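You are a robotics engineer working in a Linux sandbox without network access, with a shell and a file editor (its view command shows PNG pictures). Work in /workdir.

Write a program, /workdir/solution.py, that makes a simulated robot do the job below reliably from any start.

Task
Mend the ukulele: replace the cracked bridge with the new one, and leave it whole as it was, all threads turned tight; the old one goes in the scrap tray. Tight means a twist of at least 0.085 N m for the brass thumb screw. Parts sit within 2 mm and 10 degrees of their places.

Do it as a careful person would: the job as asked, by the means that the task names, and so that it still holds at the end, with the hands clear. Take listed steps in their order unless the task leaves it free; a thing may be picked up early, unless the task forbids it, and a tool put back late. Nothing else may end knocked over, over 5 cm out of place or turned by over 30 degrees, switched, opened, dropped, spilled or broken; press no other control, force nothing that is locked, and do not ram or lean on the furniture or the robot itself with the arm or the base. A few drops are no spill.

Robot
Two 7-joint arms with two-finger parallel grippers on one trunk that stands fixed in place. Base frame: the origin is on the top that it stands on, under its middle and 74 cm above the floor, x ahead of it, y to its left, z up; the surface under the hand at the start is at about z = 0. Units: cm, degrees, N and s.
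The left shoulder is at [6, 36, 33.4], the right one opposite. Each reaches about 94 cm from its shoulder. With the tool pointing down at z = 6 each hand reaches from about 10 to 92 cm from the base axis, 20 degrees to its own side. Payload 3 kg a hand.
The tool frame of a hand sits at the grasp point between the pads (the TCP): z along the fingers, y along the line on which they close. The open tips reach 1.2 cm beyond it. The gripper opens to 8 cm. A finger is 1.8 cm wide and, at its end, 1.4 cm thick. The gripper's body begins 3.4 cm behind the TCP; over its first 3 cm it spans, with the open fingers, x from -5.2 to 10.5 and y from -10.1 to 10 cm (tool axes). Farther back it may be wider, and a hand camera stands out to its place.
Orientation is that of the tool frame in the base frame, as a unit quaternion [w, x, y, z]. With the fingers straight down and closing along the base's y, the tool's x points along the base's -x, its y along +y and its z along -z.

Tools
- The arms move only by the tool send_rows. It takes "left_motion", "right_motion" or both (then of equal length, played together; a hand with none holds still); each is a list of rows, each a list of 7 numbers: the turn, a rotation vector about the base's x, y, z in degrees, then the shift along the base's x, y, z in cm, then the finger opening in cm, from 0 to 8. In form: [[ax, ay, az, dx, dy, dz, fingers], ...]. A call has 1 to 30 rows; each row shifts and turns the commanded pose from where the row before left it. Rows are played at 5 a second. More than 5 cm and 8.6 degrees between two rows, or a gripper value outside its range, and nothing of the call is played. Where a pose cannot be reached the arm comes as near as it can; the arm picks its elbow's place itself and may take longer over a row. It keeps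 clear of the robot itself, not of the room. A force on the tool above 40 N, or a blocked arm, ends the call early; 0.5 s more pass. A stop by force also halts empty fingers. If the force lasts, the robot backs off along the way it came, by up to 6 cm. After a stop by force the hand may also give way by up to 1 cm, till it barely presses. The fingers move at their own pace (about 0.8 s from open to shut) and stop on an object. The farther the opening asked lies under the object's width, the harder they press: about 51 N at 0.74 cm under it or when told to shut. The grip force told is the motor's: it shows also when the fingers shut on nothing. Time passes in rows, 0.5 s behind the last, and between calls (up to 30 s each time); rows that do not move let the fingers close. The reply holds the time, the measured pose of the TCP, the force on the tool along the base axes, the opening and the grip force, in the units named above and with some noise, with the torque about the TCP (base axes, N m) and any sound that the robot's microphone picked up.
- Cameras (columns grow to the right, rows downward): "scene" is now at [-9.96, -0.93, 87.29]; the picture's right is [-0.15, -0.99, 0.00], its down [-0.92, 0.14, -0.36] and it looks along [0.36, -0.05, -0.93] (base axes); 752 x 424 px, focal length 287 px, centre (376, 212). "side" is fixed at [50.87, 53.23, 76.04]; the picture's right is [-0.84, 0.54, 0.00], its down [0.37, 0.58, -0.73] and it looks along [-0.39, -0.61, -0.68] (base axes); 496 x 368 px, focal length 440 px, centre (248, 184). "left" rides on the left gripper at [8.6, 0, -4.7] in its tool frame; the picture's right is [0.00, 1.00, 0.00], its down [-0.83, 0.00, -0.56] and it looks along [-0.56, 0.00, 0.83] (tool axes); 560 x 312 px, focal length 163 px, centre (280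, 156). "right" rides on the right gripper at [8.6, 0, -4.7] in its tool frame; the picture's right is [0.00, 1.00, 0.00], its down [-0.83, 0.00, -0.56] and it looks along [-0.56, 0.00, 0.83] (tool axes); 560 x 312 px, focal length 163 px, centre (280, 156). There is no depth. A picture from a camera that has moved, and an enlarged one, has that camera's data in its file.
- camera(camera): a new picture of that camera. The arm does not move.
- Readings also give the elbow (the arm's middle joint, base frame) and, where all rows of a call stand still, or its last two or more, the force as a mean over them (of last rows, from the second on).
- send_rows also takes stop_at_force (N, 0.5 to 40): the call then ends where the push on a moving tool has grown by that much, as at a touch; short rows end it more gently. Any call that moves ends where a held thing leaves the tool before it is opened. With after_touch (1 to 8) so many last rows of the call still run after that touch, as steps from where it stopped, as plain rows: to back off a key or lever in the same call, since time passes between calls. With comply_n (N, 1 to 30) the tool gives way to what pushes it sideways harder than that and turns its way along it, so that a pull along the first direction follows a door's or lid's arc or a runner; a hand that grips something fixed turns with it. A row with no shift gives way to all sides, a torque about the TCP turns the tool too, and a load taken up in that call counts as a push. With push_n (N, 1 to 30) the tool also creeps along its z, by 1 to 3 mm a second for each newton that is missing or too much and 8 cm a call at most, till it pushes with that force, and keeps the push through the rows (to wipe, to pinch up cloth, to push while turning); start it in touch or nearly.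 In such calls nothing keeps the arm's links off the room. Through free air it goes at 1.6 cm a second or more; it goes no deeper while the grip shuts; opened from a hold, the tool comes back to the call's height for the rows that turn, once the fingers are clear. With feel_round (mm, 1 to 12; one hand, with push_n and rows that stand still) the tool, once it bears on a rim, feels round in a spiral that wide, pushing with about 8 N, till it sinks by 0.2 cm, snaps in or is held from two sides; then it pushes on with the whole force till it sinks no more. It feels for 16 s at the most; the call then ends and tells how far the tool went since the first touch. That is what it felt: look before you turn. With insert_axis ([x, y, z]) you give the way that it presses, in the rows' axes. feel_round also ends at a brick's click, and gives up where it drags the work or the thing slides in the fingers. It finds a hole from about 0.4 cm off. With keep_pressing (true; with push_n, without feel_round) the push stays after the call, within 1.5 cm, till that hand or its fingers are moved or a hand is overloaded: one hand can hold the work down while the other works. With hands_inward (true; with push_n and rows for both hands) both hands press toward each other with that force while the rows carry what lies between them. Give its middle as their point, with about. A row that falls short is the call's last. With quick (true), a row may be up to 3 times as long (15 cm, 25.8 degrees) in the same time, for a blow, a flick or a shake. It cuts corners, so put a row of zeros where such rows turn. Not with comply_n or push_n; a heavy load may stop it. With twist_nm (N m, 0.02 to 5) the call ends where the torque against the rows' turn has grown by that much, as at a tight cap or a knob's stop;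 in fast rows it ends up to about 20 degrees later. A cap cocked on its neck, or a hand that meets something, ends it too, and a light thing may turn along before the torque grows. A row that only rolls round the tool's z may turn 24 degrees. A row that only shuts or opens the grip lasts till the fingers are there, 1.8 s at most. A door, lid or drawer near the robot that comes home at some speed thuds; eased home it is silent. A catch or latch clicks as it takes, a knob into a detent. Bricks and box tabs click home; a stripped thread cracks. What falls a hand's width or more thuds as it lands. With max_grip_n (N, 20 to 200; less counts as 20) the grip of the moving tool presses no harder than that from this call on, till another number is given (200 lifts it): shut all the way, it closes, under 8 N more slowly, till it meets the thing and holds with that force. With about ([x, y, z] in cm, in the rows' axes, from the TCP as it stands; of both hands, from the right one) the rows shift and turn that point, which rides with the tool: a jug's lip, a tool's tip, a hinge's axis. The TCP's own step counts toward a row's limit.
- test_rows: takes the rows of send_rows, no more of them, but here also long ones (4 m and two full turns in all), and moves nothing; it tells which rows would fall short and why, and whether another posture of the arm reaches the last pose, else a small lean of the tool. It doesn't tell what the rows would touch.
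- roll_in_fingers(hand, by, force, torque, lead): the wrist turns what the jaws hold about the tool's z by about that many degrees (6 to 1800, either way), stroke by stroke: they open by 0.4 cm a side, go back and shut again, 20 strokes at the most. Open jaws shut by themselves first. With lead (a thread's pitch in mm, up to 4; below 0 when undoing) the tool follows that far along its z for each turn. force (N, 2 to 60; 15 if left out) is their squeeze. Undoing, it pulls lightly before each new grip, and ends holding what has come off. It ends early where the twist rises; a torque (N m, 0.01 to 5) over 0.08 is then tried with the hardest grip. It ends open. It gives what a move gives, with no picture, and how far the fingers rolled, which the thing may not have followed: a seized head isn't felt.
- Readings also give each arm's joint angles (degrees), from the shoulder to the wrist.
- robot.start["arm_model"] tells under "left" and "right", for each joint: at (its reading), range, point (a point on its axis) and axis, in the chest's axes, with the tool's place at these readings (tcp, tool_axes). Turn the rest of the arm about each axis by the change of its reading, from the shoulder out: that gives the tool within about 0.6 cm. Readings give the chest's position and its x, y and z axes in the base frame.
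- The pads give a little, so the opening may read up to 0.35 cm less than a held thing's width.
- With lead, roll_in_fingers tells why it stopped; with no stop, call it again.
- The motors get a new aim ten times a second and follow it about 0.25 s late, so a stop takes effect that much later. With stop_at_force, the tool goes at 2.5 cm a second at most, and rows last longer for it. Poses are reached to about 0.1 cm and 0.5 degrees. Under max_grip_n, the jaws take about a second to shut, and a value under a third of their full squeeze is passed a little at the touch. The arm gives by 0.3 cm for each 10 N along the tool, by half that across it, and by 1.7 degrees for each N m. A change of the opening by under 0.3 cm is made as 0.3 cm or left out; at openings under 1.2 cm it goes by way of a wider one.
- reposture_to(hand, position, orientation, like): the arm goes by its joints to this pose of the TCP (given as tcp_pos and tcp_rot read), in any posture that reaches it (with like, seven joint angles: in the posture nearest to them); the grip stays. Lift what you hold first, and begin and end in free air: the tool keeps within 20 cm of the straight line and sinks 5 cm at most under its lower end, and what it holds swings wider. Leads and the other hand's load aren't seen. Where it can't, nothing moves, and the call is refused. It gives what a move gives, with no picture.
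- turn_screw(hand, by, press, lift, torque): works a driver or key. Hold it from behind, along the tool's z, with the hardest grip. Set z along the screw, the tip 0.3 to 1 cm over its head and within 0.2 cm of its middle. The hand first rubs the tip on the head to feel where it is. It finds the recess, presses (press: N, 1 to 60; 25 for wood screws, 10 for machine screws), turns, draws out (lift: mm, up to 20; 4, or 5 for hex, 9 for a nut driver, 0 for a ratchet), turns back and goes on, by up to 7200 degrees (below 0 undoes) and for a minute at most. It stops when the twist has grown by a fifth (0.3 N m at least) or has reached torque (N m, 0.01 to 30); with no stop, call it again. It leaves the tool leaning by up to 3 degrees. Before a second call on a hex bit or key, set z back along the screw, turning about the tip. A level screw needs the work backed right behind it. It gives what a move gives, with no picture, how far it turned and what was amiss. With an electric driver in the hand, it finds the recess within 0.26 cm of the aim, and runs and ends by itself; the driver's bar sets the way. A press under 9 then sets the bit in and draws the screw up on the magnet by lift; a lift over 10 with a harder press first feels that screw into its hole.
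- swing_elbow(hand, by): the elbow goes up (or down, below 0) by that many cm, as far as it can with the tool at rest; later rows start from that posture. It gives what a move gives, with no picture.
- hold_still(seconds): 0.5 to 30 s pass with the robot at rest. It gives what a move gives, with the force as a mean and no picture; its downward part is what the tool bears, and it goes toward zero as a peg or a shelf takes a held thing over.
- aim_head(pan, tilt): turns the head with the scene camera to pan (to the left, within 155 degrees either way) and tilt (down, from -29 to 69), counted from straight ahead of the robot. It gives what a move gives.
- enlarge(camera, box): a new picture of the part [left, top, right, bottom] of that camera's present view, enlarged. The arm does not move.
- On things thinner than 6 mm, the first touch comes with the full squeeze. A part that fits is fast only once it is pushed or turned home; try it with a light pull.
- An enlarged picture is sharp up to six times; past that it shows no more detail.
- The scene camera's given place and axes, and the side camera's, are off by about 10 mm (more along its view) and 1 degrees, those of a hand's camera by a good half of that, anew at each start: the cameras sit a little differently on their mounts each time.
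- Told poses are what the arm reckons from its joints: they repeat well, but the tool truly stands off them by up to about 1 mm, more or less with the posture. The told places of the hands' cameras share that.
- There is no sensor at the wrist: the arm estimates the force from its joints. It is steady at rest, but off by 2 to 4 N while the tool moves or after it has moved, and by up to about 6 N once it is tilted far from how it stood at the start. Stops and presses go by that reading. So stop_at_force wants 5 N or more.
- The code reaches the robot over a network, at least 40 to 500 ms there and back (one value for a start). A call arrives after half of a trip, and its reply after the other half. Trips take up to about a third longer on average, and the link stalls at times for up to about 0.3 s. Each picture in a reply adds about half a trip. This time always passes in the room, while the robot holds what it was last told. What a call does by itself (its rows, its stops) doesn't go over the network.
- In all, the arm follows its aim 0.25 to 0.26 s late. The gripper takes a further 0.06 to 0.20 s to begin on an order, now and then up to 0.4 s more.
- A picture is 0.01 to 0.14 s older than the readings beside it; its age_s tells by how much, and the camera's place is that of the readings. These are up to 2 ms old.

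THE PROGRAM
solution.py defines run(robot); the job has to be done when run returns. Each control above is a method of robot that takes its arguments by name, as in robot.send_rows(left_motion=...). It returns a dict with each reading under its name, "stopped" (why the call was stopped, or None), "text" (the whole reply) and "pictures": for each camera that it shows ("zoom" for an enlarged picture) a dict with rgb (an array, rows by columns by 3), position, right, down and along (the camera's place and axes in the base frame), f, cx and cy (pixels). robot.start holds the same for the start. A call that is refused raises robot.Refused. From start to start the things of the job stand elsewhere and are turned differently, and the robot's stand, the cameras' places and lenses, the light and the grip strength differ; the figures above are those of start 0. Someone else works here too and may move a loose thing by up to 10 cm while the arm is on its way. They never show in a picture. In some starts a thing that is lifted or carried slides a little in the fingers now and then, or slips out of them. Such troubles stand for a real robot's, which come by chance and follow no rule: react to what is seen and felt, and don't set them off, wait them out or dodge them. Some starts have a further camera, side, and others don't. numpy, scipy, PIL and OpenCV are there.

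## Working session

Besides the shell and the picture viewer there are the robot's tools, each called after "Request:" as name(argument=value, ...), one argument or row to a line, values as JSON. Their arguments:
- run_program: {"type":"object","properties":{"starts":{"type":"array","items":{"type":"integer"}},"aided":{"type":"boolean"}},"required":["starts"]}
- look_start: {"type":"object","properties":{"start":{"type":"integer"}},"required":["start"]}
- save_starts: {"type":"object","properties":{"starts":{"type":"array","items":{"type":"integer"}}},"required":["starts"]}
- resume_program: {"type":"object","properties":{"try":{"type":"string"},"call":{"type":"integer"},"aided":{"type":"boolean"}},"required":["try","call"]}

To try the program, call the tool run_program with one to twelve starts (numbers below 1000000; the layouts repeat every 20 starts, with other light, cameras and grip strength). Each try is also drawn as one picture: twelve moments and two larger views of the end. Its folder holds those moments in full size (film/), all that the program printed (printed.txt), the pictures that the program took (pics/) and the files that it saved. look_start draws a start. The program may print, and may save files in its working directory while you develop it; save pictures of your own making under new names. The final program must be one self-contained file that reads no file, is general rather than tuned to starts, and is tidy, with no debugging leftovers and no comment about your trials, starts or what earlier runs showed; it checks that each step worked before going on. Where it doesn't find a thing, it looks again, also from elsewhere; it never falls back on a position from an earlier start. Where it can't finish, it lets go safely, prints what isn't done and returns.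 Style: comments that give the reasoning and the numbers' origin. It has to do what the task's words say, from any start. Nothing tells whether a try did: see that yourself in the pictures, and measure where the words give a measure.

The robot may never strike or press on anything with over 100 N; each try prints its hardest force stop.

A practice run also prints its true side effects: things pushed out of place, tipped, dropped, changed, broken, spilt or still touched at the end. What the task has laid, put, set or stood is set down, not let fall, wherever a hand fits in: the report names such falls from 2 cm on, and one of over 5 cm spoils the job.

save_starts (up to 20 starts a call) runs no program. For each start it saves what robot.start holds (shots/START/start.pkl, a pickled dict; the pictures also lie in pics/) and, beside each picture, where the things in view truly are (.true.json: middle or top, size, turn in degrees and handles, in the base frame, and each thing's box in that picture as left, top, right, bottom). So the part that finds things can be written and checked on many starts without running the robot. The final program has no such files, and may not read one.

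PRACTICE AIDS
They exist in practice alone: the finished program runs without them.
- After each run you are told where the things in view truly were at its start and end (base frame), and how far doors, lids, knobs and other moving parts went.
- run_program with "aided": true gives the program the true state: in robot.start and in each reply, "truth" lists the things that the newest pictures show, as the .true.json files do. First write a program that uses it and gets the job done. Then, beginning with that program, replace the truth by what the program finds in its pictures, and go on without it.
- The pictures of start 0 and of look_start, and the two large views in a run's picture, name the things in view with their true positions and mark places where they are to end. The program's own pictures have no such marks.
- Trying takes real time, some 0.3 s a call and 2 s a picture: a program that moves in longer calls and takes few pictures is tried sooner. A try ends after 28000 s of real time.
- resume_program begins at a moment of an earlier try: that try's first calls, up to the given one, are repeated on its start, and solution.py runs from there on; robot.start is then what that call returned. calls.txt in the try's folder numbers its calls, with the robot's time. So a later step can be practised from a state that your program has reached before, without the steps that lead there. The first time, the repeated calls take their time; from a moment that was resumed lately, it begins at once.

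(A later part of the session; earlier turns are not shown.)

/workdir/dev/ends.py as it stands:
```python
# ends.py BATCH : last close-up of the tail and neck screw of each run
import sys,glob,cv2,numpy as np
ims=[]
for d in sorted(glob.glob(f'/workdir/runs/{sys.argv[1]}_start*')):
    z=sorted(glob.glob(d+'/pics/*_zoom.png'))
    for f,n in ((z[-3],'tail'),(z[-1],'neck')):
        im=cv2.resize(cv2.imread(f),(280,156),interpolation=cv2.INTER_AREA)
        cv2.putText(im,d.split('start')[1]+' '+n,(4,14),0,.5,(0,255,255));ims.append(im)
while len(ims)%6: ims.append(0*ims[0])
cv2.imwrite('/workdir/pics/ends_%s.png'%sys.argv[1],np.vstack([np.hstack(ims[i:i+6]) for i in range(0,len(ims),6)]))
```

Request:
run_program(
  starts=[224,225,226,227,228,229,230,231,232,233,234,235],
)

```text
start 224: the program ran to its end; ended at 863 s after 360 calls; force stops 0; side effects: none; picture: runs/057_start224/film.png
truly, at the start (base frame, cm): new bridge middle [33.8, 16.3, 0.8], turned -15.0 degrees; cover plate middle [32.0, -2.0, 6.6], turned -90.0 degrees; brass thumb screw middle [32.0, 5.3, 6.2], turned -90.0 degrees; brass thumb screw middle [32.0, -9.3, 6.2], turned -90.0 degrees; cracked bridge middle [32.0, -2.0, 5.8], turned -90.0 degrees; scrap tray top [24.0, -25.5, 0.4], turned 90.0 degrees; resonator leaflet middle [53.8, -2.1, 13.3], turned -88.0 degrees; resonator ukulele middle [32.0, -17.7, 3.9], turned -90.0 degrees; pickup leaflet middle [62.9, 50.0, 13.3], turned -90.0 degrees; scrap tray middle [24.0, -25.5, 1.1], turned -90.0 degrees
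truly, at the end (base frame, cm): new bridge middle [32.1, -2.2, 5.8], turned -91.0 degrees; cover plate middle [32.0, -2.1, 6.6], turned -91.0 degrees; brass thumb screw middle [32.2, 5.1, 6.2], turned 69.0 degrees; brass thumb screw middle [31.9, -9.5, 6.2], turned 95.0 degrees; cracked bridge middle [22.9, -25.4, 1.2], turned -59.0 degrees; scrap tray top [24.0, -25.5, 0.4], turned 90.0 degrees

start 225: the program ran to its end; ended at 919 s after 362 calls; force stops 0; side effects: none; picture: runs/057_start225/film.png
truly, at the start (base frame, cm): new bridge middle [35.9, 13.6, 0.8], turned -12.0 degrees; cover plate middle [22.0, -2.0, 6.6], turned -90.0 degrees; brass thumb screw middle [22.0, 5.3, 6.2], turned -90.0 degrees; brass thumb screw middle [22.0, -9.3, 6.2], turned -90.0 degrees; cracked bridge middle [22.0, -2.0, 5.8], turned -90.0 degrees; scrap tray top [14.0, -25.5, 0.4], turned 90.0 degrees; resonator leaflet middle [45.0, -17.3, 13.3], turned -87.0 degrees; polish bottle middle [27.5, -53.5, 4.1], turned -90.0 degrees; duster middle [43.9, -64.3, 2.5], its own corners [[45.1, -54.6, 0.1], [40.9, -63.3, 0.1], [43.8, -70.9, 0.1], [42.7, -60.4, 4.2]], 16% lying open; resonator ukulele middle [22.0, -17.7, 3.9], turned -90.0 degrees; pickup leaflet middle [52.9, 50.0, 13.3], turned -90.0 degrees
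truly, at the end (base frame, cm): new bridge middle [22.0, -2.2, 5.8], turned 89.0 degrees; cover plate middle [21.9, -2.2, 6.6], turned -91.0 degrees; brass thumb screw middle [22.2, 5.1, 6.2], turned 149.0 degrees; brass thumb screw middle [21.9, -9.5, 6.2], turned 127.0 degrees; cracked bridge middle [13.0, -23.4, 1.2], turned -9.0 degrees; scrap tray top [14.0, -25.5, 0.4], turned 90.0 degrees

start 226: the program ran to its end; ended at 903 s after 372 calls; force stops 1, the hardest at 40 N; side effects: none; picture: runs/057_start226/film.png
truly, at the start (base frame, cm): new bridge middle [24.1, 21.8, 0.8], turned 51.0 degrees; cover plate middle [22.0, -2.0, 6.6], turned -90.0 degrees; brass thumb screw middle [22.0, 5.3, 6.2], turned -90.0 degrees; brass thumb screw middle [22.0, -9.3, 6.2], turned -90.0 degrees; cracked bridge middle [22.0, -2.0, 5.8], turned -90.0 degrees; scrap tray top [14.0, -25.5, 0.4], turned 90.0 degrees; resonator leaflet middle [47.6, -20.6, 13.3], turned -104.0 degrees; pickup leaflet middle [52.9, 50.0, 13.3], turned -90.0 degrees; black screw coil middle [32.5, 39.0, 0.6], turned -90.0 degrees; resonator ukulele middle [22.0, -17.7, 3.9], turned -90.0 degrees; polish bottle middle [27.5, -53.5, 4.1], turned -90.0 degrees
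truly, at the end (base frame, cm): new bridge middle [22.1, -2.2, 5.8], turned 89.0 degrees; cover plate middle [22.1, -2.2, 6.6], turned -91.0 degrees; brass thumb screw middle [22.2, 5.1, 6.2], turned -1.0 degrees; brass thumb screw middle [21.9, -9.5, 6.2], turned 63.0 degrees; cracked bridge middle [12.9, -23.4, 1.2], turned -9.0 degrees; scrap tray top [14.0, -25.5, 0.4], turned 90.0 degrees

start 227: the program ran to its end; ended at 842 s after 370 calls; force stops 0; side effects: none; picture: runs/057_start227/film.png
truly, at the start (base frame, cm): new bridge middle [31.2, 20.4, 0.8], turned 81.0 degrees; cover plate middle [22.0, -2.0, 6.6], turned -90.0 degrees; brass thumb screw middle [22.0, 5.3, 6.2], turned -90.0 degrees; brass thumb screw middle [22.0, -9.3, 6.2], turned -90.0 degrees; scrap tray top [14.0, -25.5, 0.4], turned 90.0 degrees; resonator leaflet middle [47.6, -11.0, 13.3], turned -79.0 degrees; pickup leaflet middle [52.9, 50.0, 13.3], turned -90.0 degrees; black screw coil middle [32.5, 39.0, 0.6], turned -90.0 degrees
truly, at the end (base frame, cm): new bridge middle [22.0, -2.2, 5.8], turned 90.0 degrees; cover plate middle [22.0, -2.2, 6.6], turned -91.0 degrees; brass thumb screw middle [22.1, 5.1, 6.2], turned 90.0 degrees; brass thumb screw middle [21.9, -9.5, 6.2], turned 69.0 degrees; cracked bridge middle [13.1, -23.4, 1.2], turned -9.0 degrees; scrap tray top [14.0, -25.5, 0.4], turned 90.0 degrees

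start 228: the program ran to its end; ended at 816 s after 356 calls; force stops 0; side effects: none; picture: runs/057_start228/film.png
truly, at the start (base frame, cm): new bridge middle [33.9, 12.9, 0.8], turned -128.0 degrees; cover plate middle [32.0, -2.0, 6.6], turned -90.0 degrees; brass thumb screw middle [32.0, 5.3, 6.2], turned -90.0 degrees; brass thumb screw middle [32.0, -9.3, 6.2], turned -90.0 degrees; cracked bridge middle [32.0, -2.0, 5.8], turned -90.0 degrees; scrap tray top [24.0, -25.5, 0.4], turned 90.0 degrees; resonator leaflet middle [61.6, -0.1, 13.3], turned -92.0 degrees; polish bottle middle [37.5, -53.5, 4.1], turned -90.0 degrees; pickup leaflet middle [62.9, 50.0, 13.3], turned -90.0 degrees; resonator ukulele middle [32.0, -17.7, 3.9], turned -90.0 degrees; scrap tray middle [24.0, -25.5, 1.1], turned -90.0 degrees; oil vial middle [31.0, -54.5, 3.0], turned -90.0 degrees; black screw coil middle [42.5, 39.0, 0.6], turned -90.0 degrees; duster middle [53.9, -64.2, 2.5], its own corners [[55.2, -54.6, 0.1], [50.9, -63.3, 0.1], [53.8, -70.8, 0.1], [52.8, -60.4, 4.2]], 16% lying open
truly, at the end (base frame, cm): new bridge middle [32.0, -2.3, 5.8], turned -90.0 degrees; cover plate middle [32.0, -2.2, 6.6], turned -89.0 degrees; brass thumb screw middle [31.9, 5.1, 6.2], turned 27.0 degrees; brass thumb screw middle [32.0, -9.5, 6.2], turned 134.0 degrees; cracked bridge middle [23.2, -25.4, 1.2], turned -58.0 degrees; scrap tray top [24.0, -25.5, 0.4], turned 90.0 degrees

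start 229: the program ran to its end; ended at 831 s after 366 calls; force stops 0; side effects: none; picture: runs/057_start229/film.png
truly, at the start (base frame, cm): new bridge middle [29.3, 23.1, 0.8], turned -155.0 degrees; cover plate middle [27.0, -2.0, 6.6], turned -90.0 degrees; brass thumb screw middle [27.0, 5.3, 6.2], turned -90.0 degrees; brass thumb screw middle [27.0, -9.3, 6.2], turned -90.0 degrees; cracked bridge middle [27.0, -2.0, 5.8], turned -90.0 degrees; scrap tray top [19.0, -25.5, 0.4], turned 90.0 degrees; resonator leaflet middle [54.8, 0.1, 13.3], turned -83.0 degrees; pickup leaflet middle [57.9, 50.0, 13.3], turned -90.0 degrees; polish bottle middle [32.5, -53.5, 4.1], turned -90.0 degrees; resonator ukulele middle [27.0, -17.7, 3.9], turned -90.0 degrees; scrap tray middle [19.0, -25.5, 1.1], turned -90.0 degrees; black screw coil middle [37.5, 39.0, 0.6], turned -90.0 degrees; oil vial middle [26.0, -54.5, 3.0], turned -90.0 degrees; duster middle [48.9, -64.3, 2.5], its own corners [[50.1, -54.6, 0.1], [45.9, -63.3, 0.1], [48.8, -70.9, 0.1], [47.7, -60.4, 4.2]], 16% lying open
truly, at the end (base frame, cm): new bridge middle [27.1, -1.9, 5.8], turned -91.0 degrees; cover plate middle [27.2, -2.0, 6.6], turned -92.0 degrees; brass thumb screw middle [27.3, 5.4, 6.2], turned 66.0 degrees; brass thumb screw middle [26.9, -9.2, 6.2], turned 93.0 degrees; cracked bridge middle [18.0, -23.4, 1.2], turned -53.0 degrees; scrap tray top [19.0, -25.6, 0.4], turned 90.0 degrees

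start 230: the program ran to its end; ended at 849 s after 363 calls; force stops 0; side effects: none; picture: runs/057_start230/film.png
truly, at the start (base frame, cm): new bridge middle [22.1, 13.9, 0.8], turned -41.0 degrees; cover plate middle [22.0, -2.0, 6.6], turned -90.0 degrees; brass thumb screw middle [22.0, 5.3, 6.2], turned -90.0 degrees; brass thumb screw middle [22.0, -9.3, 6.2], turned -90.0 degrees; cracked bridge middle [22.0, -2.0, 5.8], turned -90.0 degrees; scrap tray top [14.0, -25.5, 0.4], turned 90.0 degrees; resonator leaflet middle [49.0, -3.4, 13.3], turned -101.0 degrees; polish bottle middle [27.5, -53.5, 4.1], turned -90.0 degrees; resonator ukulele middle [22.0, -17.7, 3.9], turned -90.0 degrees; scrap tray middle [14.0, -25.5, 1.1], turned -90.0 degrees; duster middle [43.9, -64.2, 2.5], its own corners [[45.2, -54.6, 0.1], [40.9, -63.3, 0.1], [43.8, -70.8, 0.1], [42.8, -60.4, 4.2]], 16% lying open; oil vial middle [21.0, -54.5, 3.0], turned -90.0 degrees; pickup leaflet middle [52.9, 50.0, 13.3], turned -90.0 degrees
truly, at the end (base frame, cm): new bridge middle [22.1, -2.2, 5.8], turned 88.0 degrees; cover plate middle [22.1, -2.2, 6.6], turned -91.0 degrees; brass thumb screw middle [22.1, 5.1, 6.2], turned 70.0 degrees; brass thumb screw middle [21.9, -9.5, 6.2], turned 39.0 degrees; cracked bridge middle [13.0, -23.5, 1.2], turned -9.0 degrees; scrap tray top [14.0, -25.5, 0.4], turned 90.0 degrees

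start 231: the program ran to its end; ended at 900 s after 367 calls; force stops 0; side effects: none; picture: runs/057_start231/film.png
truly, at the start (base frame, cm): new bridge middle [42.0, 17.2, 0.8], turned 131.0 degrees; cover plate middle [27.0, 3.0, 6.6], turned -90.0 degrees; brass thumb screw middle [27.0, 10.3, 6.2], turned -90.0 degrees; brass thumb screw middle [27.0, -4.3, 6.2], turned -90.0 degrees; cracked bridge middle [27.0, 3.0, 5.8], turned -90.0 degrees; scrap tray top [19.0, -20.5, 0.4], turned 90.0 degrees; resonator leaflet middle [48.3, -10.5, 13.3], turned -92.0 degrees; pickup leaflet middle [57.9, 55.0, 13.3], turned -90.0 degrees; black screw coil middle [37.5, 44.0, 0.6], turned -90.0 degrees
truly, at the end (base frame, cm): new bridge middle [27.0, 2.7, 5.8], turned -90.0 degrees; cover plate middle [27.0, 2.8, 6.6], turned -91.0 degrees; brass thumb screw middle [27.1, 10.1, 6.2], turned 70.0 degrees; brass thumb screw middle [26.9, -4.5, 6.2], turned -56.0 degrees; cracked bridge middle [18.8, -18.3, 1.2], turned -61.0 degrees; scrap tray top [19.0, -20.5, 0.4], turned 90.0 degrees

start 232: the program ran to its end; ended at 858 s after 380 calls; force stops 0; side effects: none; picture: runs/057_start232/film.png
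truly, at the start (base frame, cm): new bridge middle [33.4, 22.4, 0.8], turned -15.0 degrees; cover plate middle [27.0, 3.0, 6.6], turned -90.0 degrees; brass thumb screw middle [27.0, 10.3, 6.2], turned -90.0 degrees; brass thumb screw middle [27.0, -4.3, 6.2], turned -90.0 degrees; cracked bridge middle [27.0, 3.0, 5.8], turned -90.0 degrees; scrap tray top [19.0, -20.5, 0.4], turned 90.0 degrees; resonator leaflet middle [51.2, -3.3, 13.3], turned -89.0 degrees; black screw coil middle [37.5, 44.0, 0.6], turned -90.0 degrees; pickup leaflet middle [57.9, 55.0, 13.3], turned -90.0 degrees; resonator ukulele middle [27.0, -12.7, 3.9], turned -90.0 degrees; open nickel cover middle [38.0, 55.0, 0.9], turned -90.0 degrees
truly, at the end (base frame, cm): new bridge middle [27.1, 2.8, 5.8], turned 89.0 degrees; cover plate middle [26.9, 2.7, 6.6], turned -90.0 degrees; brass thumb screw middle [27.1, 10.1, 6.2], turned 50.0 degrees; brass thumb screw middle [26.9, -4.5, 6.2], turned 64.0 degrees; cracked bridge middle [18.0, -20.3, 1.2], turned -72.0 degrees; scrap tray top [19.0, -20.5, 0.4], turned 90.0 degrees

start 233: the program ran to its end; ended at 982 s after 366 calls; force stops 0; side effects: none; picture: runs/057_start233/film.png
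truly, at the start (base frame, cm): new bridge middle [35.4, 21.1, 0.8], turned 86.0 degrees; cover plate middle [27.0, 3.0, 6.6], turned -90.0 degrees; brass thumb screw middle [27.0, 10.3, 6.2], turned -90.0 degrees; brass thumb screw middle [27.0, -4.3, 6.2], turned -90.0 degrees; cracked bridge middle [27.0, 3.0, 5.8], turned -90.0 degrees; scrap tray top [19.0, -20.5, 0.4], turned 90.0 degrees; resonator leaflet middle [52.1, -3.3, 13.3], turned -98.0 degrees; pickup leaflet middle [57.9, 55.0, 13.3], turned -90.0 degrees; black screw coil middle [37.5, 44.0, 0.6], turned -90.0 degrees; open nickel cover middle [38.0, 55.0, 0.9], turned -90.0 degrees
truly, at the end (base frame, cm): new bridge middle [27.1, 2.9, 5.8], turned 89.0 degrees; cover plate middle [27.1, 3.0, 6.6], turned -91.0 degrees; brass thumb screw middle [27.1, 10.2, 6.2], turned -153.0 degrees; brass thumb screw middle [26.9, -4.4, 6.2], turned 63.0 degrees; cracked bridge middle [17.9, -18.4, 1.2], turned -51.0 degrees; scrap tray top [19.0, -20.5, 0.4], turned 90.0 degrees

start 234: the program ran to its end; ended at 957 s after 361 calls; force stops 0; side effects: none; picture: runs/057_start234/film.png
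truly, at the start (base frame, cm): new bridge middle [23.4, 13.0, 0.8], turned 97.0 degrees; cover plate middle [22.0, -2.0, 6.6], turned -90.0 degrees; brass thumb screw middle [22.0, 5.3, 6.2], turned -90.0 degrees; brass thumb screw middle [22.0, -9.3, 6.2], turned -90.0 degrees; scrap tray top [14.0, -25.5, 0.4], turned 90.0 degrees; resonator leaflet middle [46.6, -6.6, 13.3], turned -102.0 degrees; duster middle [43.9, -64.2, 2.5], its own corners [[45.2, -54.6, 0.1], [40.9, -63.3, 0.1], [43.8, -70.8, 0.1], [42.8, -60.4, 4.2]], 16% lying open; polish bottle middle [27.5, -53.5, 4.1], turned -90.0 degrees
truly, at the end (base frame, cm): new bridge middle [22.2, -2.1, 5.8], turned 88.0 degrees; cover plate middle [22.2, -2.0, 6.6], turned -92.0 degrees; brass thumb screw middle [22.4, 5.3, 6.2], turned 66.0 degrees; brass thumb screw middle [21.9, -9.3, 6.2], turned 152.0 degrees; cracked bridge middle [15.1, -23.2, 1.2], turned -45.0 degrees; scrap tray top [14.0, -25.4, 0.4], turned 90.0 degrees

start 235: the program ran to its end; ended at 939 s after 366 calls; force stops 0; side effects: none; picture: runs/057_start235/film.png
truly, at the start (base frame, cm): new bridge middle [31.5, 27.1, 0.8], turned 158.0 degrees; cover plate middle [27.0, 3.0, 6.6], turned -90.0 degrees; brass thumb screw middle [27.0, 10.3, 6.2], turned -90.0 degrees; brass thumb screw middle [27.0, -4.3, 6.2], turned -90.0 degrees; cracked bridge middle [27.0, 3.0, 5.8], turned -90.0 degrees; scrap tray top [19.0, -20.5, 0.4], turned 90.0 degrees; pickup leaflet middle [57.9, 55.0, 13.3], turned -90.0 degrees; black screw coil middle [37.5, 44.0, 0.6], turned -90.0 degrees; resonator leaflet middle [56.9, 0.7, 13.3], turned -88.0 degrees; open nickel cover middle [38.0, 55.0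, 0.9], turned -90.0 degrees
truly, at the end (base frame, cm): new bridge middle [27.0, 2.9, 5.8], turned -90.0 degrees; cover plate middle [27.0, 2.9, 6.6], turned -90.0 degrees; brass thumb screw middle [27.0, 10.2, 6.2], turned 70.0 degrees; brass thumb screw middle [26.9, -4.4, 6.2], turned 79.0 degrees; cracked bridge middle [18.0, -20.3, 1.2], turned -72.0 degrees; scrap tray top [19.0, -20.5, 0.4], turned 90.0 degrees
```

```bash
cd /workdir && cmp solution.py dev/sol_057.py && echo same && wc -l solution.py && grep -n -i -E "truth|open\(|pickle|debug|start [0-9]|trial" solution.py | head; python3 dev/ends.py 057; ls pics/ends_057.png; ls runs | grep 057
```

```text
same
1611 solution.py
496:    def open(self, opening):
982:                arm.open(grip.opening)
1087:        arm.open(part.grip.width + 0.8)
1152:                    self.arm.open(STROKE_OPENING)
1275:                    arm.open(4.0)
1401:        self.arm.open(STROKE_OPENING)
1428:        arm.open(STROKE_OPENING)
pics/ends_057.png
057_start224
057_start225
057_start226
057_start227
057_start228
057_start229
057_start230
057_start231
057_start232
057_start233
057_start234
057_start235
```

```bash
cd /workdir && ls runs/057_start226; cat runs/057_start226/printed.txt | tail -40; grep -n -i -E "stop|force" runs/057_start226/calls.txt | cut -c1-220 | head -60
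```

```text
calls.txt
film
film.png
pics
printed.txt
solution.py
```

View /workdir/pics/ends_057.png

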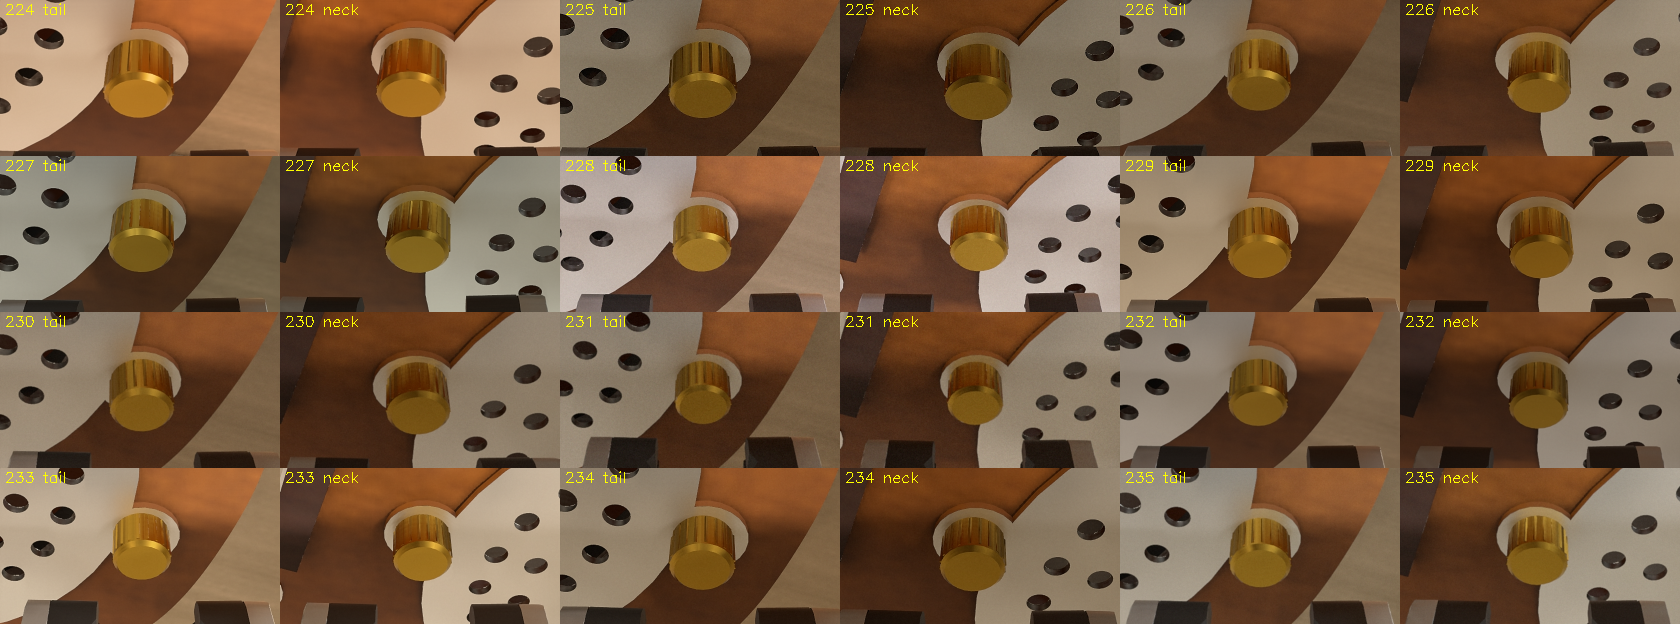

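```bash
cd /workdir && wc -l runs/057_start226/calls.txt; cut -c1-200 runs/057_start226/calls.txt | head -150
```

```text
372 runs/057_start226/calls.txt
1 2.6 s send_rows
2 4.9 s send_rows
3 8.6 s reposture_to
4 12.5 s reposture_to
5 13.9 s aim_head
6 15.1 s hold_still
7 15.2 s camera
8 15.5 s enlarge
9 19.9 s reposture_to
10 20.0 s test_rows
11 22.9 s send_rows
12 23.1 s enlarge
13 25.0 s test_rows
14 28.2 s send_rows
15 28.4 s enlarge
16 30.1 s test_rows
17 33.4 s send_rows
18 33.5 s enlarge
19 35.4 s test_rows
20 38.7 s send_rows
21 38.9 s enlarge
22 40.5 s test_rows
23 45.0 s send_rows
24 46.2 s reposture_to
25 50.0 s reposture_to
26 51.1 s aim_head
27 52.3 s hold_still
28 52.5 s camera
29 52.7 s enlarge
30 63.2 s enlarge
31 75.3 s enlarge
32 82.7 s enlarge
33 86.6 s reposture_to
34 86.8 s test_rows
35 89.7 s send_rows
36 89.8 s enlarge
37 91.1 s test_rows
38 94.3 s send_rows
39 94.5 s enlarge
40 95.8 s test_rows
41 99.1 s send_rows
42 99.3 s enlarge
43 100.5 s test_rows
44 103.8 s send_rows
45 103.9 s enlarge
46 105.3 s test_rows
47 107.7 s send_rows
48 107.9 s enlarge
49 108.2 s test_rows
50 111.5 s send_rows
51 112.8 s send_rows
52 113.0 s enlarge
53 114.6 s send_rows
54 116.5 s send_rows
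55 122.3 s send_rows
56 123.8 s send_rows
57 125.7 s send_rows
58 133.8 s send_rows
59 142.0 s send_rows
60 143.1 s send_rows
61 151.4 s send_rows
62 159.3 s send_rows
63 167.6 s send_rows
64 175.4 s send_rows
65 176.5 s send_rows
66 184.6 s send_rows
67 185.7 s send_rows
68 193.6 s send_rows
69 201.4 s send_rows
70 209.3 s send_rows
71 210.6 s send_rows
72 210.8 s enlarge
73 211.1 s test_rows
74 214.4 s send_rows
75 214.6 s enlarge
76 214.9 s test_rows
77 216.5 s send_rows
78 216.7 s enlarge
79 219.5 s send_rows
80 219.7 s enlarge
81 222.3 s send_rows
82 224.0 s send_rows
83 226.1 s send_rows
84 226.3 s test_rows
85 228.6 s send_rows
86 229.6 s send_rows
87 229.8 s enlarge
88 230.4 s enlarge
89 231.7 s send_rows
90 232.7 s send_rows
91 233.8 s send_rows
92 234.9 s send_rows
93 238.6 s send_rows
94 239.7 s send_rows
95 241.3 s send_rows
96 241.5 s enlarge
97 241.8 s test_rows
98 245.3 s send_rows
99 246.6 s send_rows
100 246.8 s enlarge
101 248.4 s send_rows
102 250.0 s send_rows
103 256.0 s send_rows
104 257.5 s send_rows
105 259.4 s send_rows
106 267.4 s send_rows
107 275.3 s send_rows
108 283.4 s send_rows
109 291.5 s send_rows
110 299.8 s send_rows
111 300.8 s send_rows
112 308.9 s send_rows
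113 316.8 s send_rows
114 324.8 s send_rows
115 325.9 s send_rows
116 334.0 s send_rows
117 335.3 s send_rows
118 335.5 s enlarge
119 335.8 s test_rows
120 339.1 s send_rows
121 339.3 s enlarge
122 339.6 s test_rows
123 341.3 s send_rows
124 341.5 s enlarge
125 344.3 s send_rows
126 344.5 s enlarge
127 347.1 s send_rows
128 348.7 s send_rows
129 350.8 s send_rows
130 351.0 s test_rows
131 354.1 s send_rows
132 355.2 s send_rows
133 355.4 s enlarge
134 356.0 s enlarge
135 357.2 s send_rows
136 358.2 s send_rows
137 359.3 s send_rows
138 360.4 s send_rows
139 364.1 s send_rows
140 365.7 s send_rows
141 367.3 s send_rows
142 367.5 s enlarge
143 367.8 s test_rows
144 371.4 s send_rows
145 372.6 s reposture_to
146 377.0 s reposture_to
147 378.2 s aim_head
148 379.3 s hold_still
149 379.5 s camera
150 379.8 s enlarge
```

Request:
run_program(
  starts=[236,237,238,239,240,241,242,243],
  aided=false,
)

```text
start 236: the program ran to its end; ended at 837 s after 362 calls; force stops 0; side effects: none; picture: runs/058_start236/film.png
truly, at the start (base frame, cm): new bridge middle [44.3, 22.3, 0.8], turned -37.0 degrees; cover plate middle [32.0, -2.0, 6.6], turned -90.0 degrees; brass thumb screw middle [32.0, 5.3, 6.2], turned -90.0 degrees; brass thumb screw middle [32.0, -9.3, 6.2], turned -90.0 degrees; cracked bridge middle [32.0, -2.0, 5.8], turned -90.0 degrees; scrap tray top [24.0, -25.5, 0.4], turned 90.0 degrees; resonator leaflet middle [56.1, -4.5, 13.3], turned -96.0 degrees; resonator ukulele middle [32.0, -17.7, 3.9], turned -90.0 degrees; pickup leaflet middle [62.9, 50.0, 13.3], turned -90.0 degrees; scrap tray middle [24.0, -25.5, 1.1], turned -90.0 degrees; polish bottle middle [37.5, -53.5, 4.1], turned -90.0 degrees
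truly, at the end (base frame, cm): new bridge middle [31.9, -2.1, 5.8], turned 89.0 degrees; cover plate middle [31.9, -2.2, 6.6], turned -90.0 degrees; brass thumb screw middle [32.0, 5.2, 6.2], turned 48.0 degrees; brass thumb screw middle [31.9, -9.4, 6.2], turned 65.0 degrees; cracked bridge middle [23.1, -25.4, 1.2], turned -58.0 degrees; scrap tray top [24.0, -25.5, 0.4], turned 90.0 degrees

start 237: the program ran to its end; ended at 811 s after 352 calls; force stops 0; side effects: none; picture: runs/058_start237/film.png
truly, at the start (base frame, cm): new bridge middle [45.9, 18.6, 0.8], turned -90.0 degrees; cover plate middle [32.0, 3.0, 6.6], turned -90.0 degrees; brass thumb screw middle [32.0, 10.3, 6.2], turned -90.0 degrees; brass thumb screw middle [32.0, -4.3, 6.2], turned -90.0 degrees; scrap tray top [24.0, -20.5, 0.4], turned 90.0 degrees; resonator leaflet middle [58.6, -13.5, 13.3], turned -81.0 degrees; resonator ukulele middle [32.0, -12.7, 3.9], turned -90.0 degrees; black screw coil middle [42.5, 44.0, 0.6], turned -90.0 degrees; scrap tray middle [24.0, -20.5, 1.1], turned -90.0 degrees; pickup leaflet middle [62.8, 55.0, 13.3], turned -90.0 degrees; polish bottle middle [37.5, -48.5, 4.1], turned -90.0 degrees; open nickel cover middle [43.0, 55.0, 0.9], turned -90.0 degrees; pickup base plate middle [34.0, 53.7, 2.4], turned -90.0 degrees
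truly, at the end (base frame, cm): new bridge middle [32.1, 2.8, 5.8], turned -91.0 degrees; cover plate middle [32.1, 2.9, 6.6], turned -91.0 degrees; brass thumb screw middle [32.2, 10.2, 6.2], turned 155.0 degrees; brass thumb screw middle [31.9, -4.4, 6.2], turned 92.0 degrees; cracked bridge middle [23.2, -20.4, 1.2], turned -56.0 degrees; scrap tray top [24.0, -20.5, 0.4], turned 90.0 degrees

start 238: the program ran to its end; ended at 846 s after 358 calls; force stops 0; side effects: none; picture: runs/058_start238/film.png
truly, at the start (base frame, cm): new bridge middle [25.0, 23.3, 0.8], turned 42.0 degrees; cover plate middle [27.0, -2.0, 6.6], turned -90.0 degrees; brass thumb screw middle [27.0, 5.3, 6.2], turned -90.0 degrees; brass thumb screw middle [27.0, -9.3, 6.2], turned -90.0 degrees; cracked bridge middle [27.0, -2.0, 5.8], turned -90.0 degrees; scrap tray top [19.0, -25.5, 0.4], turned 90.0 degrees; resonator leaflet middle [48.6, 0.3, 13.3], turned -89.0 degrees; pickup leaflet middle [57.9, 50.0, 13.3], turned -90.0 degrees; black screw coil middle [37.5, 39.0, 0.6], turned -90.0 degrees; open nickel cover middle [38.0, 50.0, 0.9], turned -90.0 degrees; pickup base plate middle [29.1, 48.7, 2.4], turned -90.0 degrees; resonator ukulele middle [27.0, -17.7, 3.9], turned -90.0 degrees
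truly, at the end (base frame, cm): new bridge middle [27.0, -2.1, 5.8], turned 90.0 degrees; cover plate middle [27.0, -2.1, 6.6], turned -90.0 degrees; brass thumb screw middle [27.0, 5.2, 6.2], turned 155.0 degrees; brass thumb screw middle [26.9, -9.4, 6.2], turned 66.0 degrees; cracked bridge middle [18.0, -23.5, 1.2], turned -53.0 degrees; scrap tray top [19.0, -25.5, 0.4], turned 90.0 degrees

start 239: the program ran to its end; ended at 848 s after 359 calls; force stops 0; side effects: none; picture: runs/058_start239/film.png
truly, at the start (base frame, cm): new bridge middle [23.3, 18.6, 0.8], turned 137.0 degrees; cover plate middle [22.0, -2.0, 6.6], turned -90.0 degrees; brass thumb screw middle [22.0, 5.3, 6.2], turned -90.0 degrees; brass thumb screw middle [22.0, -9.3, 6.2], turned -90.0 degrees; cracked bridge middle [22.0, -2.0, 5.8], turned -90.0 degrees; scrap tray top [14.0, -25.5, 0.4], turned 90.0 degrees; resonator leaflet middle [49.4, -21.0, 13.3], turned -88.0 degrees; polish bottle middle [27.5, -53.5, 4.1], turned -90.0 degrees; scrap tray middle [14.0, -25.5, 1.1], turned -90.0 degrees; resonator ukulele middle [22.0, -17.7, 3.9], turned -90.0 degrees; pickup leaflet middle [52.9, 50.0, 13.3], turned -90.0 degrees; duster middle [43.9, -64.2, 2.5], its own corners [[45.2, -54.6, 0.1], [40.9, -63.3, 0.1], [43.8, -70.8, 0.1], [42.8, -60.4, 4.2]], 16% lying open; black screw coil middle [32.5, 39.0, 0.6], turned -90.0 degrees
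truly, at the end (base frame, cm): new bridge middle [22.0, -2.3, 5.8], turned -90.0 degrees; cover plate middle [22.0, -2.2, 6.6], turned -90.0 degrees; brass thumb screw middle [22.0, 5.1, 6.2], turned 61.0 degrees; brass thumb screw middle [22.0, -9.5, 6.2], turned 155.0 degrees; cracked bridge middle [13.1, -23.5, 1.2], turned -9.0 degrees; scrap tray top [14.0, -25.5, 0.4], turned 90.0 degrees

start 240: the program ran to its end; ended at 897 s after 368 calls; force stops 0; side effects: none; picture: runs/058_start240/film.png
truly, at the start (base frame, cm): new bridge middle [32.1, 17.3, 0.8], turned -45.0 degrees; cover plate middle [22.0, -2.0, 6.6], turned -90.0 degrees; brass thumb screw middle [22.0, 5.3, 6.2], turned -90.0 degrees; brass thumb screw middle [22.0, -9.3, 6.2], turned -90.0 degrees; cracked bridge middle [22.0, -2.0, 5.8], turned -90.0 degrees; scrap tray top [14.0, -25.5, 0.4], turned 90.0 degrees; resonator leaflet middle [50.5, -17.6, 13.3], turned -95.0 degrees; pickup leaflet middle [52.9, 50.0, 13.3], turned -90.0 degrees; polish bottle middle [27.5, -53.5, 4.1], turned -90.0 degrees; duster middle [43.9, -64.2, 2.5], its own corners [[45.2, -54.6, 0.1], [40.9, -63.3, 0.1], [43.8, -70.8, 0.1], [42.8, -60.4, 4.2]], 16% lying open; black screw coil middle [32.5, 39.0, 0.6], turned -90.0 degrees
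truly, at the end (base frame, cm): new bridge middle [22.0, -2.3, 5.8], turned 89.0 degrees; cover plate middle [21.9, -2.3, 6.6], turned -91.0 degrees; brass thumb screw middle [22.1, 5.1, 6.2], turned 164.0 degrees; brass thumb screw middle [21.9, -9.5, 6.2], turned 32.0 degrees; cracked bridge middle [13.2, -23.4, 1.2], turned -9.0 degrees; scrap tray top [14.0, -25.5, 0.4], turned 90.0 degrees

start 241: the program ran to its end; ended at 828 s after 359 calls; force stops 0; side effects: none; picture: runs/058_start241/film.png
truly, at the start (base frame, cm): new bridge middle [42.0, 22.9, 0.8], turned -127.0 degrees; cover plate middle [32.0, -2.0, 6.6], turned -90.0 degrees; brass thumb screw middle [32.0, 5.3, 6.2], turned -90.0 degrees; brass thumb screw middle [32.0, -9.3, 6.2], turned -90.0 degrees; cracked bridge middle [32.0, -2.0, 5.8], turned -90.0 degrees; scrap tray top [24.0, -25.5, 0.4], turned 90.0 degrees; resonator leaflet middle [60.8, -18.1, 13.3], turned -88.0 degrees; pickup leaflet middle [62.9, 50.0, 13.3], turned -90.0 degrees; black screw coil middle [42.5, 39.0, 0.6], turned -90.0 degrees; polish bottle middle [37.5, -53.5, 4.1], turned -90.0 degrees; resonator ukulele middle [32.0, -17.7, 3.9], turned -90.0 degrees; open nickel cover middle [43.0, 50.0, 0.9], turned -90.0 degrees; duster middle [53.9, -64.2, 2.5], its own corners [[55.2, -54.6, 0.1], [50.9, -63.3, 0.1], [53.8, -70.8, 0.1], [52.8, -60.4, 4.2]], 16% lying open; scrap tray middle [24.0, -25.5, 1.1], turned -90.0 degrees; oil vial middle [31.0, -54.5, 3.0], turned -90.0 degrees
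truly, at the end (base frame, cm): new bridge middle [32.1, -2.1, 5.8], turned -90.0 degrees; cover plate middle [32.1, -2.1, 6.6], turned -91.0 degrees; brass thumb screw middle [32.2, 5.1, 6.2], turned 63.0 degrees; brass thumb screw middle [31.9, -9.4, 6.2], turned 65.0 degrees; cracked bridge middle [23.1, -25.4, 1.2], turned -58.0 degrees; scrap tray top [24.0, -25.5, 0.4], turned 90.0 degrees

start 242: the program ran to its end; ended at 890 s after 369 calls; force stops 0; side effects: none; picture: runs/058_start242/film.png
truly, at the start (base frame, cm): new bridge middle [42.8, 21.3, 0.8], turned 93.0 degrees; cover plate middle [32.0, -2.0, 6.6], turned -90.0 degrees; brass thumb screw middle [32.0, 5.3, 6.2], turned -90.0 degrees; brass thumb screw middle [32.0, -9.3, 6.2], turned -90.0 degrees; cracked bridge middle [32.0, -2.0, 5.8], turned -90.0 degrees; scrap tray top [24.0, -25.5, 0.4], turned 90.0 degrees; resonator leaflet middle [60.0, -17.9, 13.3], turned -98.0 degrees; polish bottle middle [37.5, -53.5, 4.1], turned -90.0 degrees; duster middle [53.9, -64.3, 2.5], its own corners [[55.1, -54.6, 0.1], [50.9, -63.3, 0.1], [53.8, -70.9, 0.1], [52.7, -60.4, 4.2]], 16% lying open; oil vial middle [31.0, -54.5, 3.0], turned -90.0 degrees; pickup leaflet middle [62.9, 50.0, 13.3], turned -90.0 degrees; scrap tray middle [24.0, -25.5, 1.1], turned -90.0 degrees; resonator ukulele middle [32.0, -17.7, 3.9], turned -90.0 degrees
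truly, at the end (base frame, cm): new bridge middle [32.1, -2.0, 5.8], turned 89.0 degrees; cover plate middle [32.1, -2.1, 6.6], turned -91.0 degrees; brass thumb screw middle [32.1, 5.3, 6.2], turned 76.0 degrees; brass thumb screw middle [32.0, -9.3, 6.2], turned 72.0 degrees; cracked bridge middle [23.2, -23.5, 1.2], turned -58.0 degrees; scrap tray top [24.0, -25.5, 0.4], turned 90.0 degrees

start 243: the program ran to its end; ended at 1003 s after 362 calls; force stops 0; side effects: none; picture: runs/058_start243/film.png
truly, at the start (base frame, cm): new bridge middle [27.7, 20.9, 0.8], turned 159.0 degrees; cover plate middle [22.0, 3.0, 6.6], turned -90.0 degrees; brass thumb screw middle [22.0, 10.3, 6.2], turned -90.0 degrees; brass thumb screw middle [22.0, -4.3, 6.2], turned -90.0 degrees; cracked bridge middle [22.0, 3.0, 5.8], turned -90.0 degrees; scrap tray top [14.0, -20.5, 0.4], turned 90.0 degrees; resonator leaflet middle [46.0, 6.8, 13.3], turned -95.0 degrees; pickup leaflet middle [52.8, 55.0, 13.3], turned -90.0 degrees; black screw coil middle [32.5, 44.0, 0.6], turned -90.0 degrees
truly, at the end (base frame, cm): new bridge middle [22.0, 2.8, 5.8], turned 92.0 degrees; cover plate middle [21.9, 2.7, 6.6], turned -89.0 degrees; brass thumb screw middle [21.8, 10.1, 6.2], turned 146.0 degrees; brass thumb screw middle [22.0, -4.5, 6.2], turned 160.0 degrees; cracked bridge middle [13.1, -18.4, 1.2], turned -57.0 degrees; scrap tray top [14.0, -20.5, 0.4], turned 90.0 degrees
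```

```bash
cd /workdir && for d in runs/057_start* runs/058_start*; do echo "$d: $(wc -c < $d/printed.txt) bytes; $(cat $d/printed.txt | head -5)"; done; python3 dev/ends.py 058; cmp solution.py runs/058_start243/solution.py && echo same; awk '{t=$2; if (t-p>14) print prev" -> "$0; p=t; prev=$0}' runs/058_start243/calls.txt
```

```text
runs/057_start224: 0 bytes; 
runs/057_start225: 0 bytes; 
runs/057_start226: 0 bytes; 
runs/057_start227: 0 bytes; 
runs/057_start228: 0 bytes; 
runs/057_start229: 0 bytes; 
runs/057_start230: 0 bytes; 
runs/057_start231: 0 bytes; 
runs/057_start232: 0 bytes; 
runs/057_start233: 0 bytes; 
runs/057_start234: 0 bytes; 
runs/057_start235: 0 bytes; 
runs/058_start236: 0 bytes; 
runs/058_start237: 0 bytes; 
runs/058_start238: 0 bytes; 
runs/058_start239: 0 bytes; 
runs/058_start240: 0 bytes; 
runs/058_start241: 0 bytes; 
runs/058_start242: 0 bytes; 
runs/058_start243: 0 bytes; 
same
```

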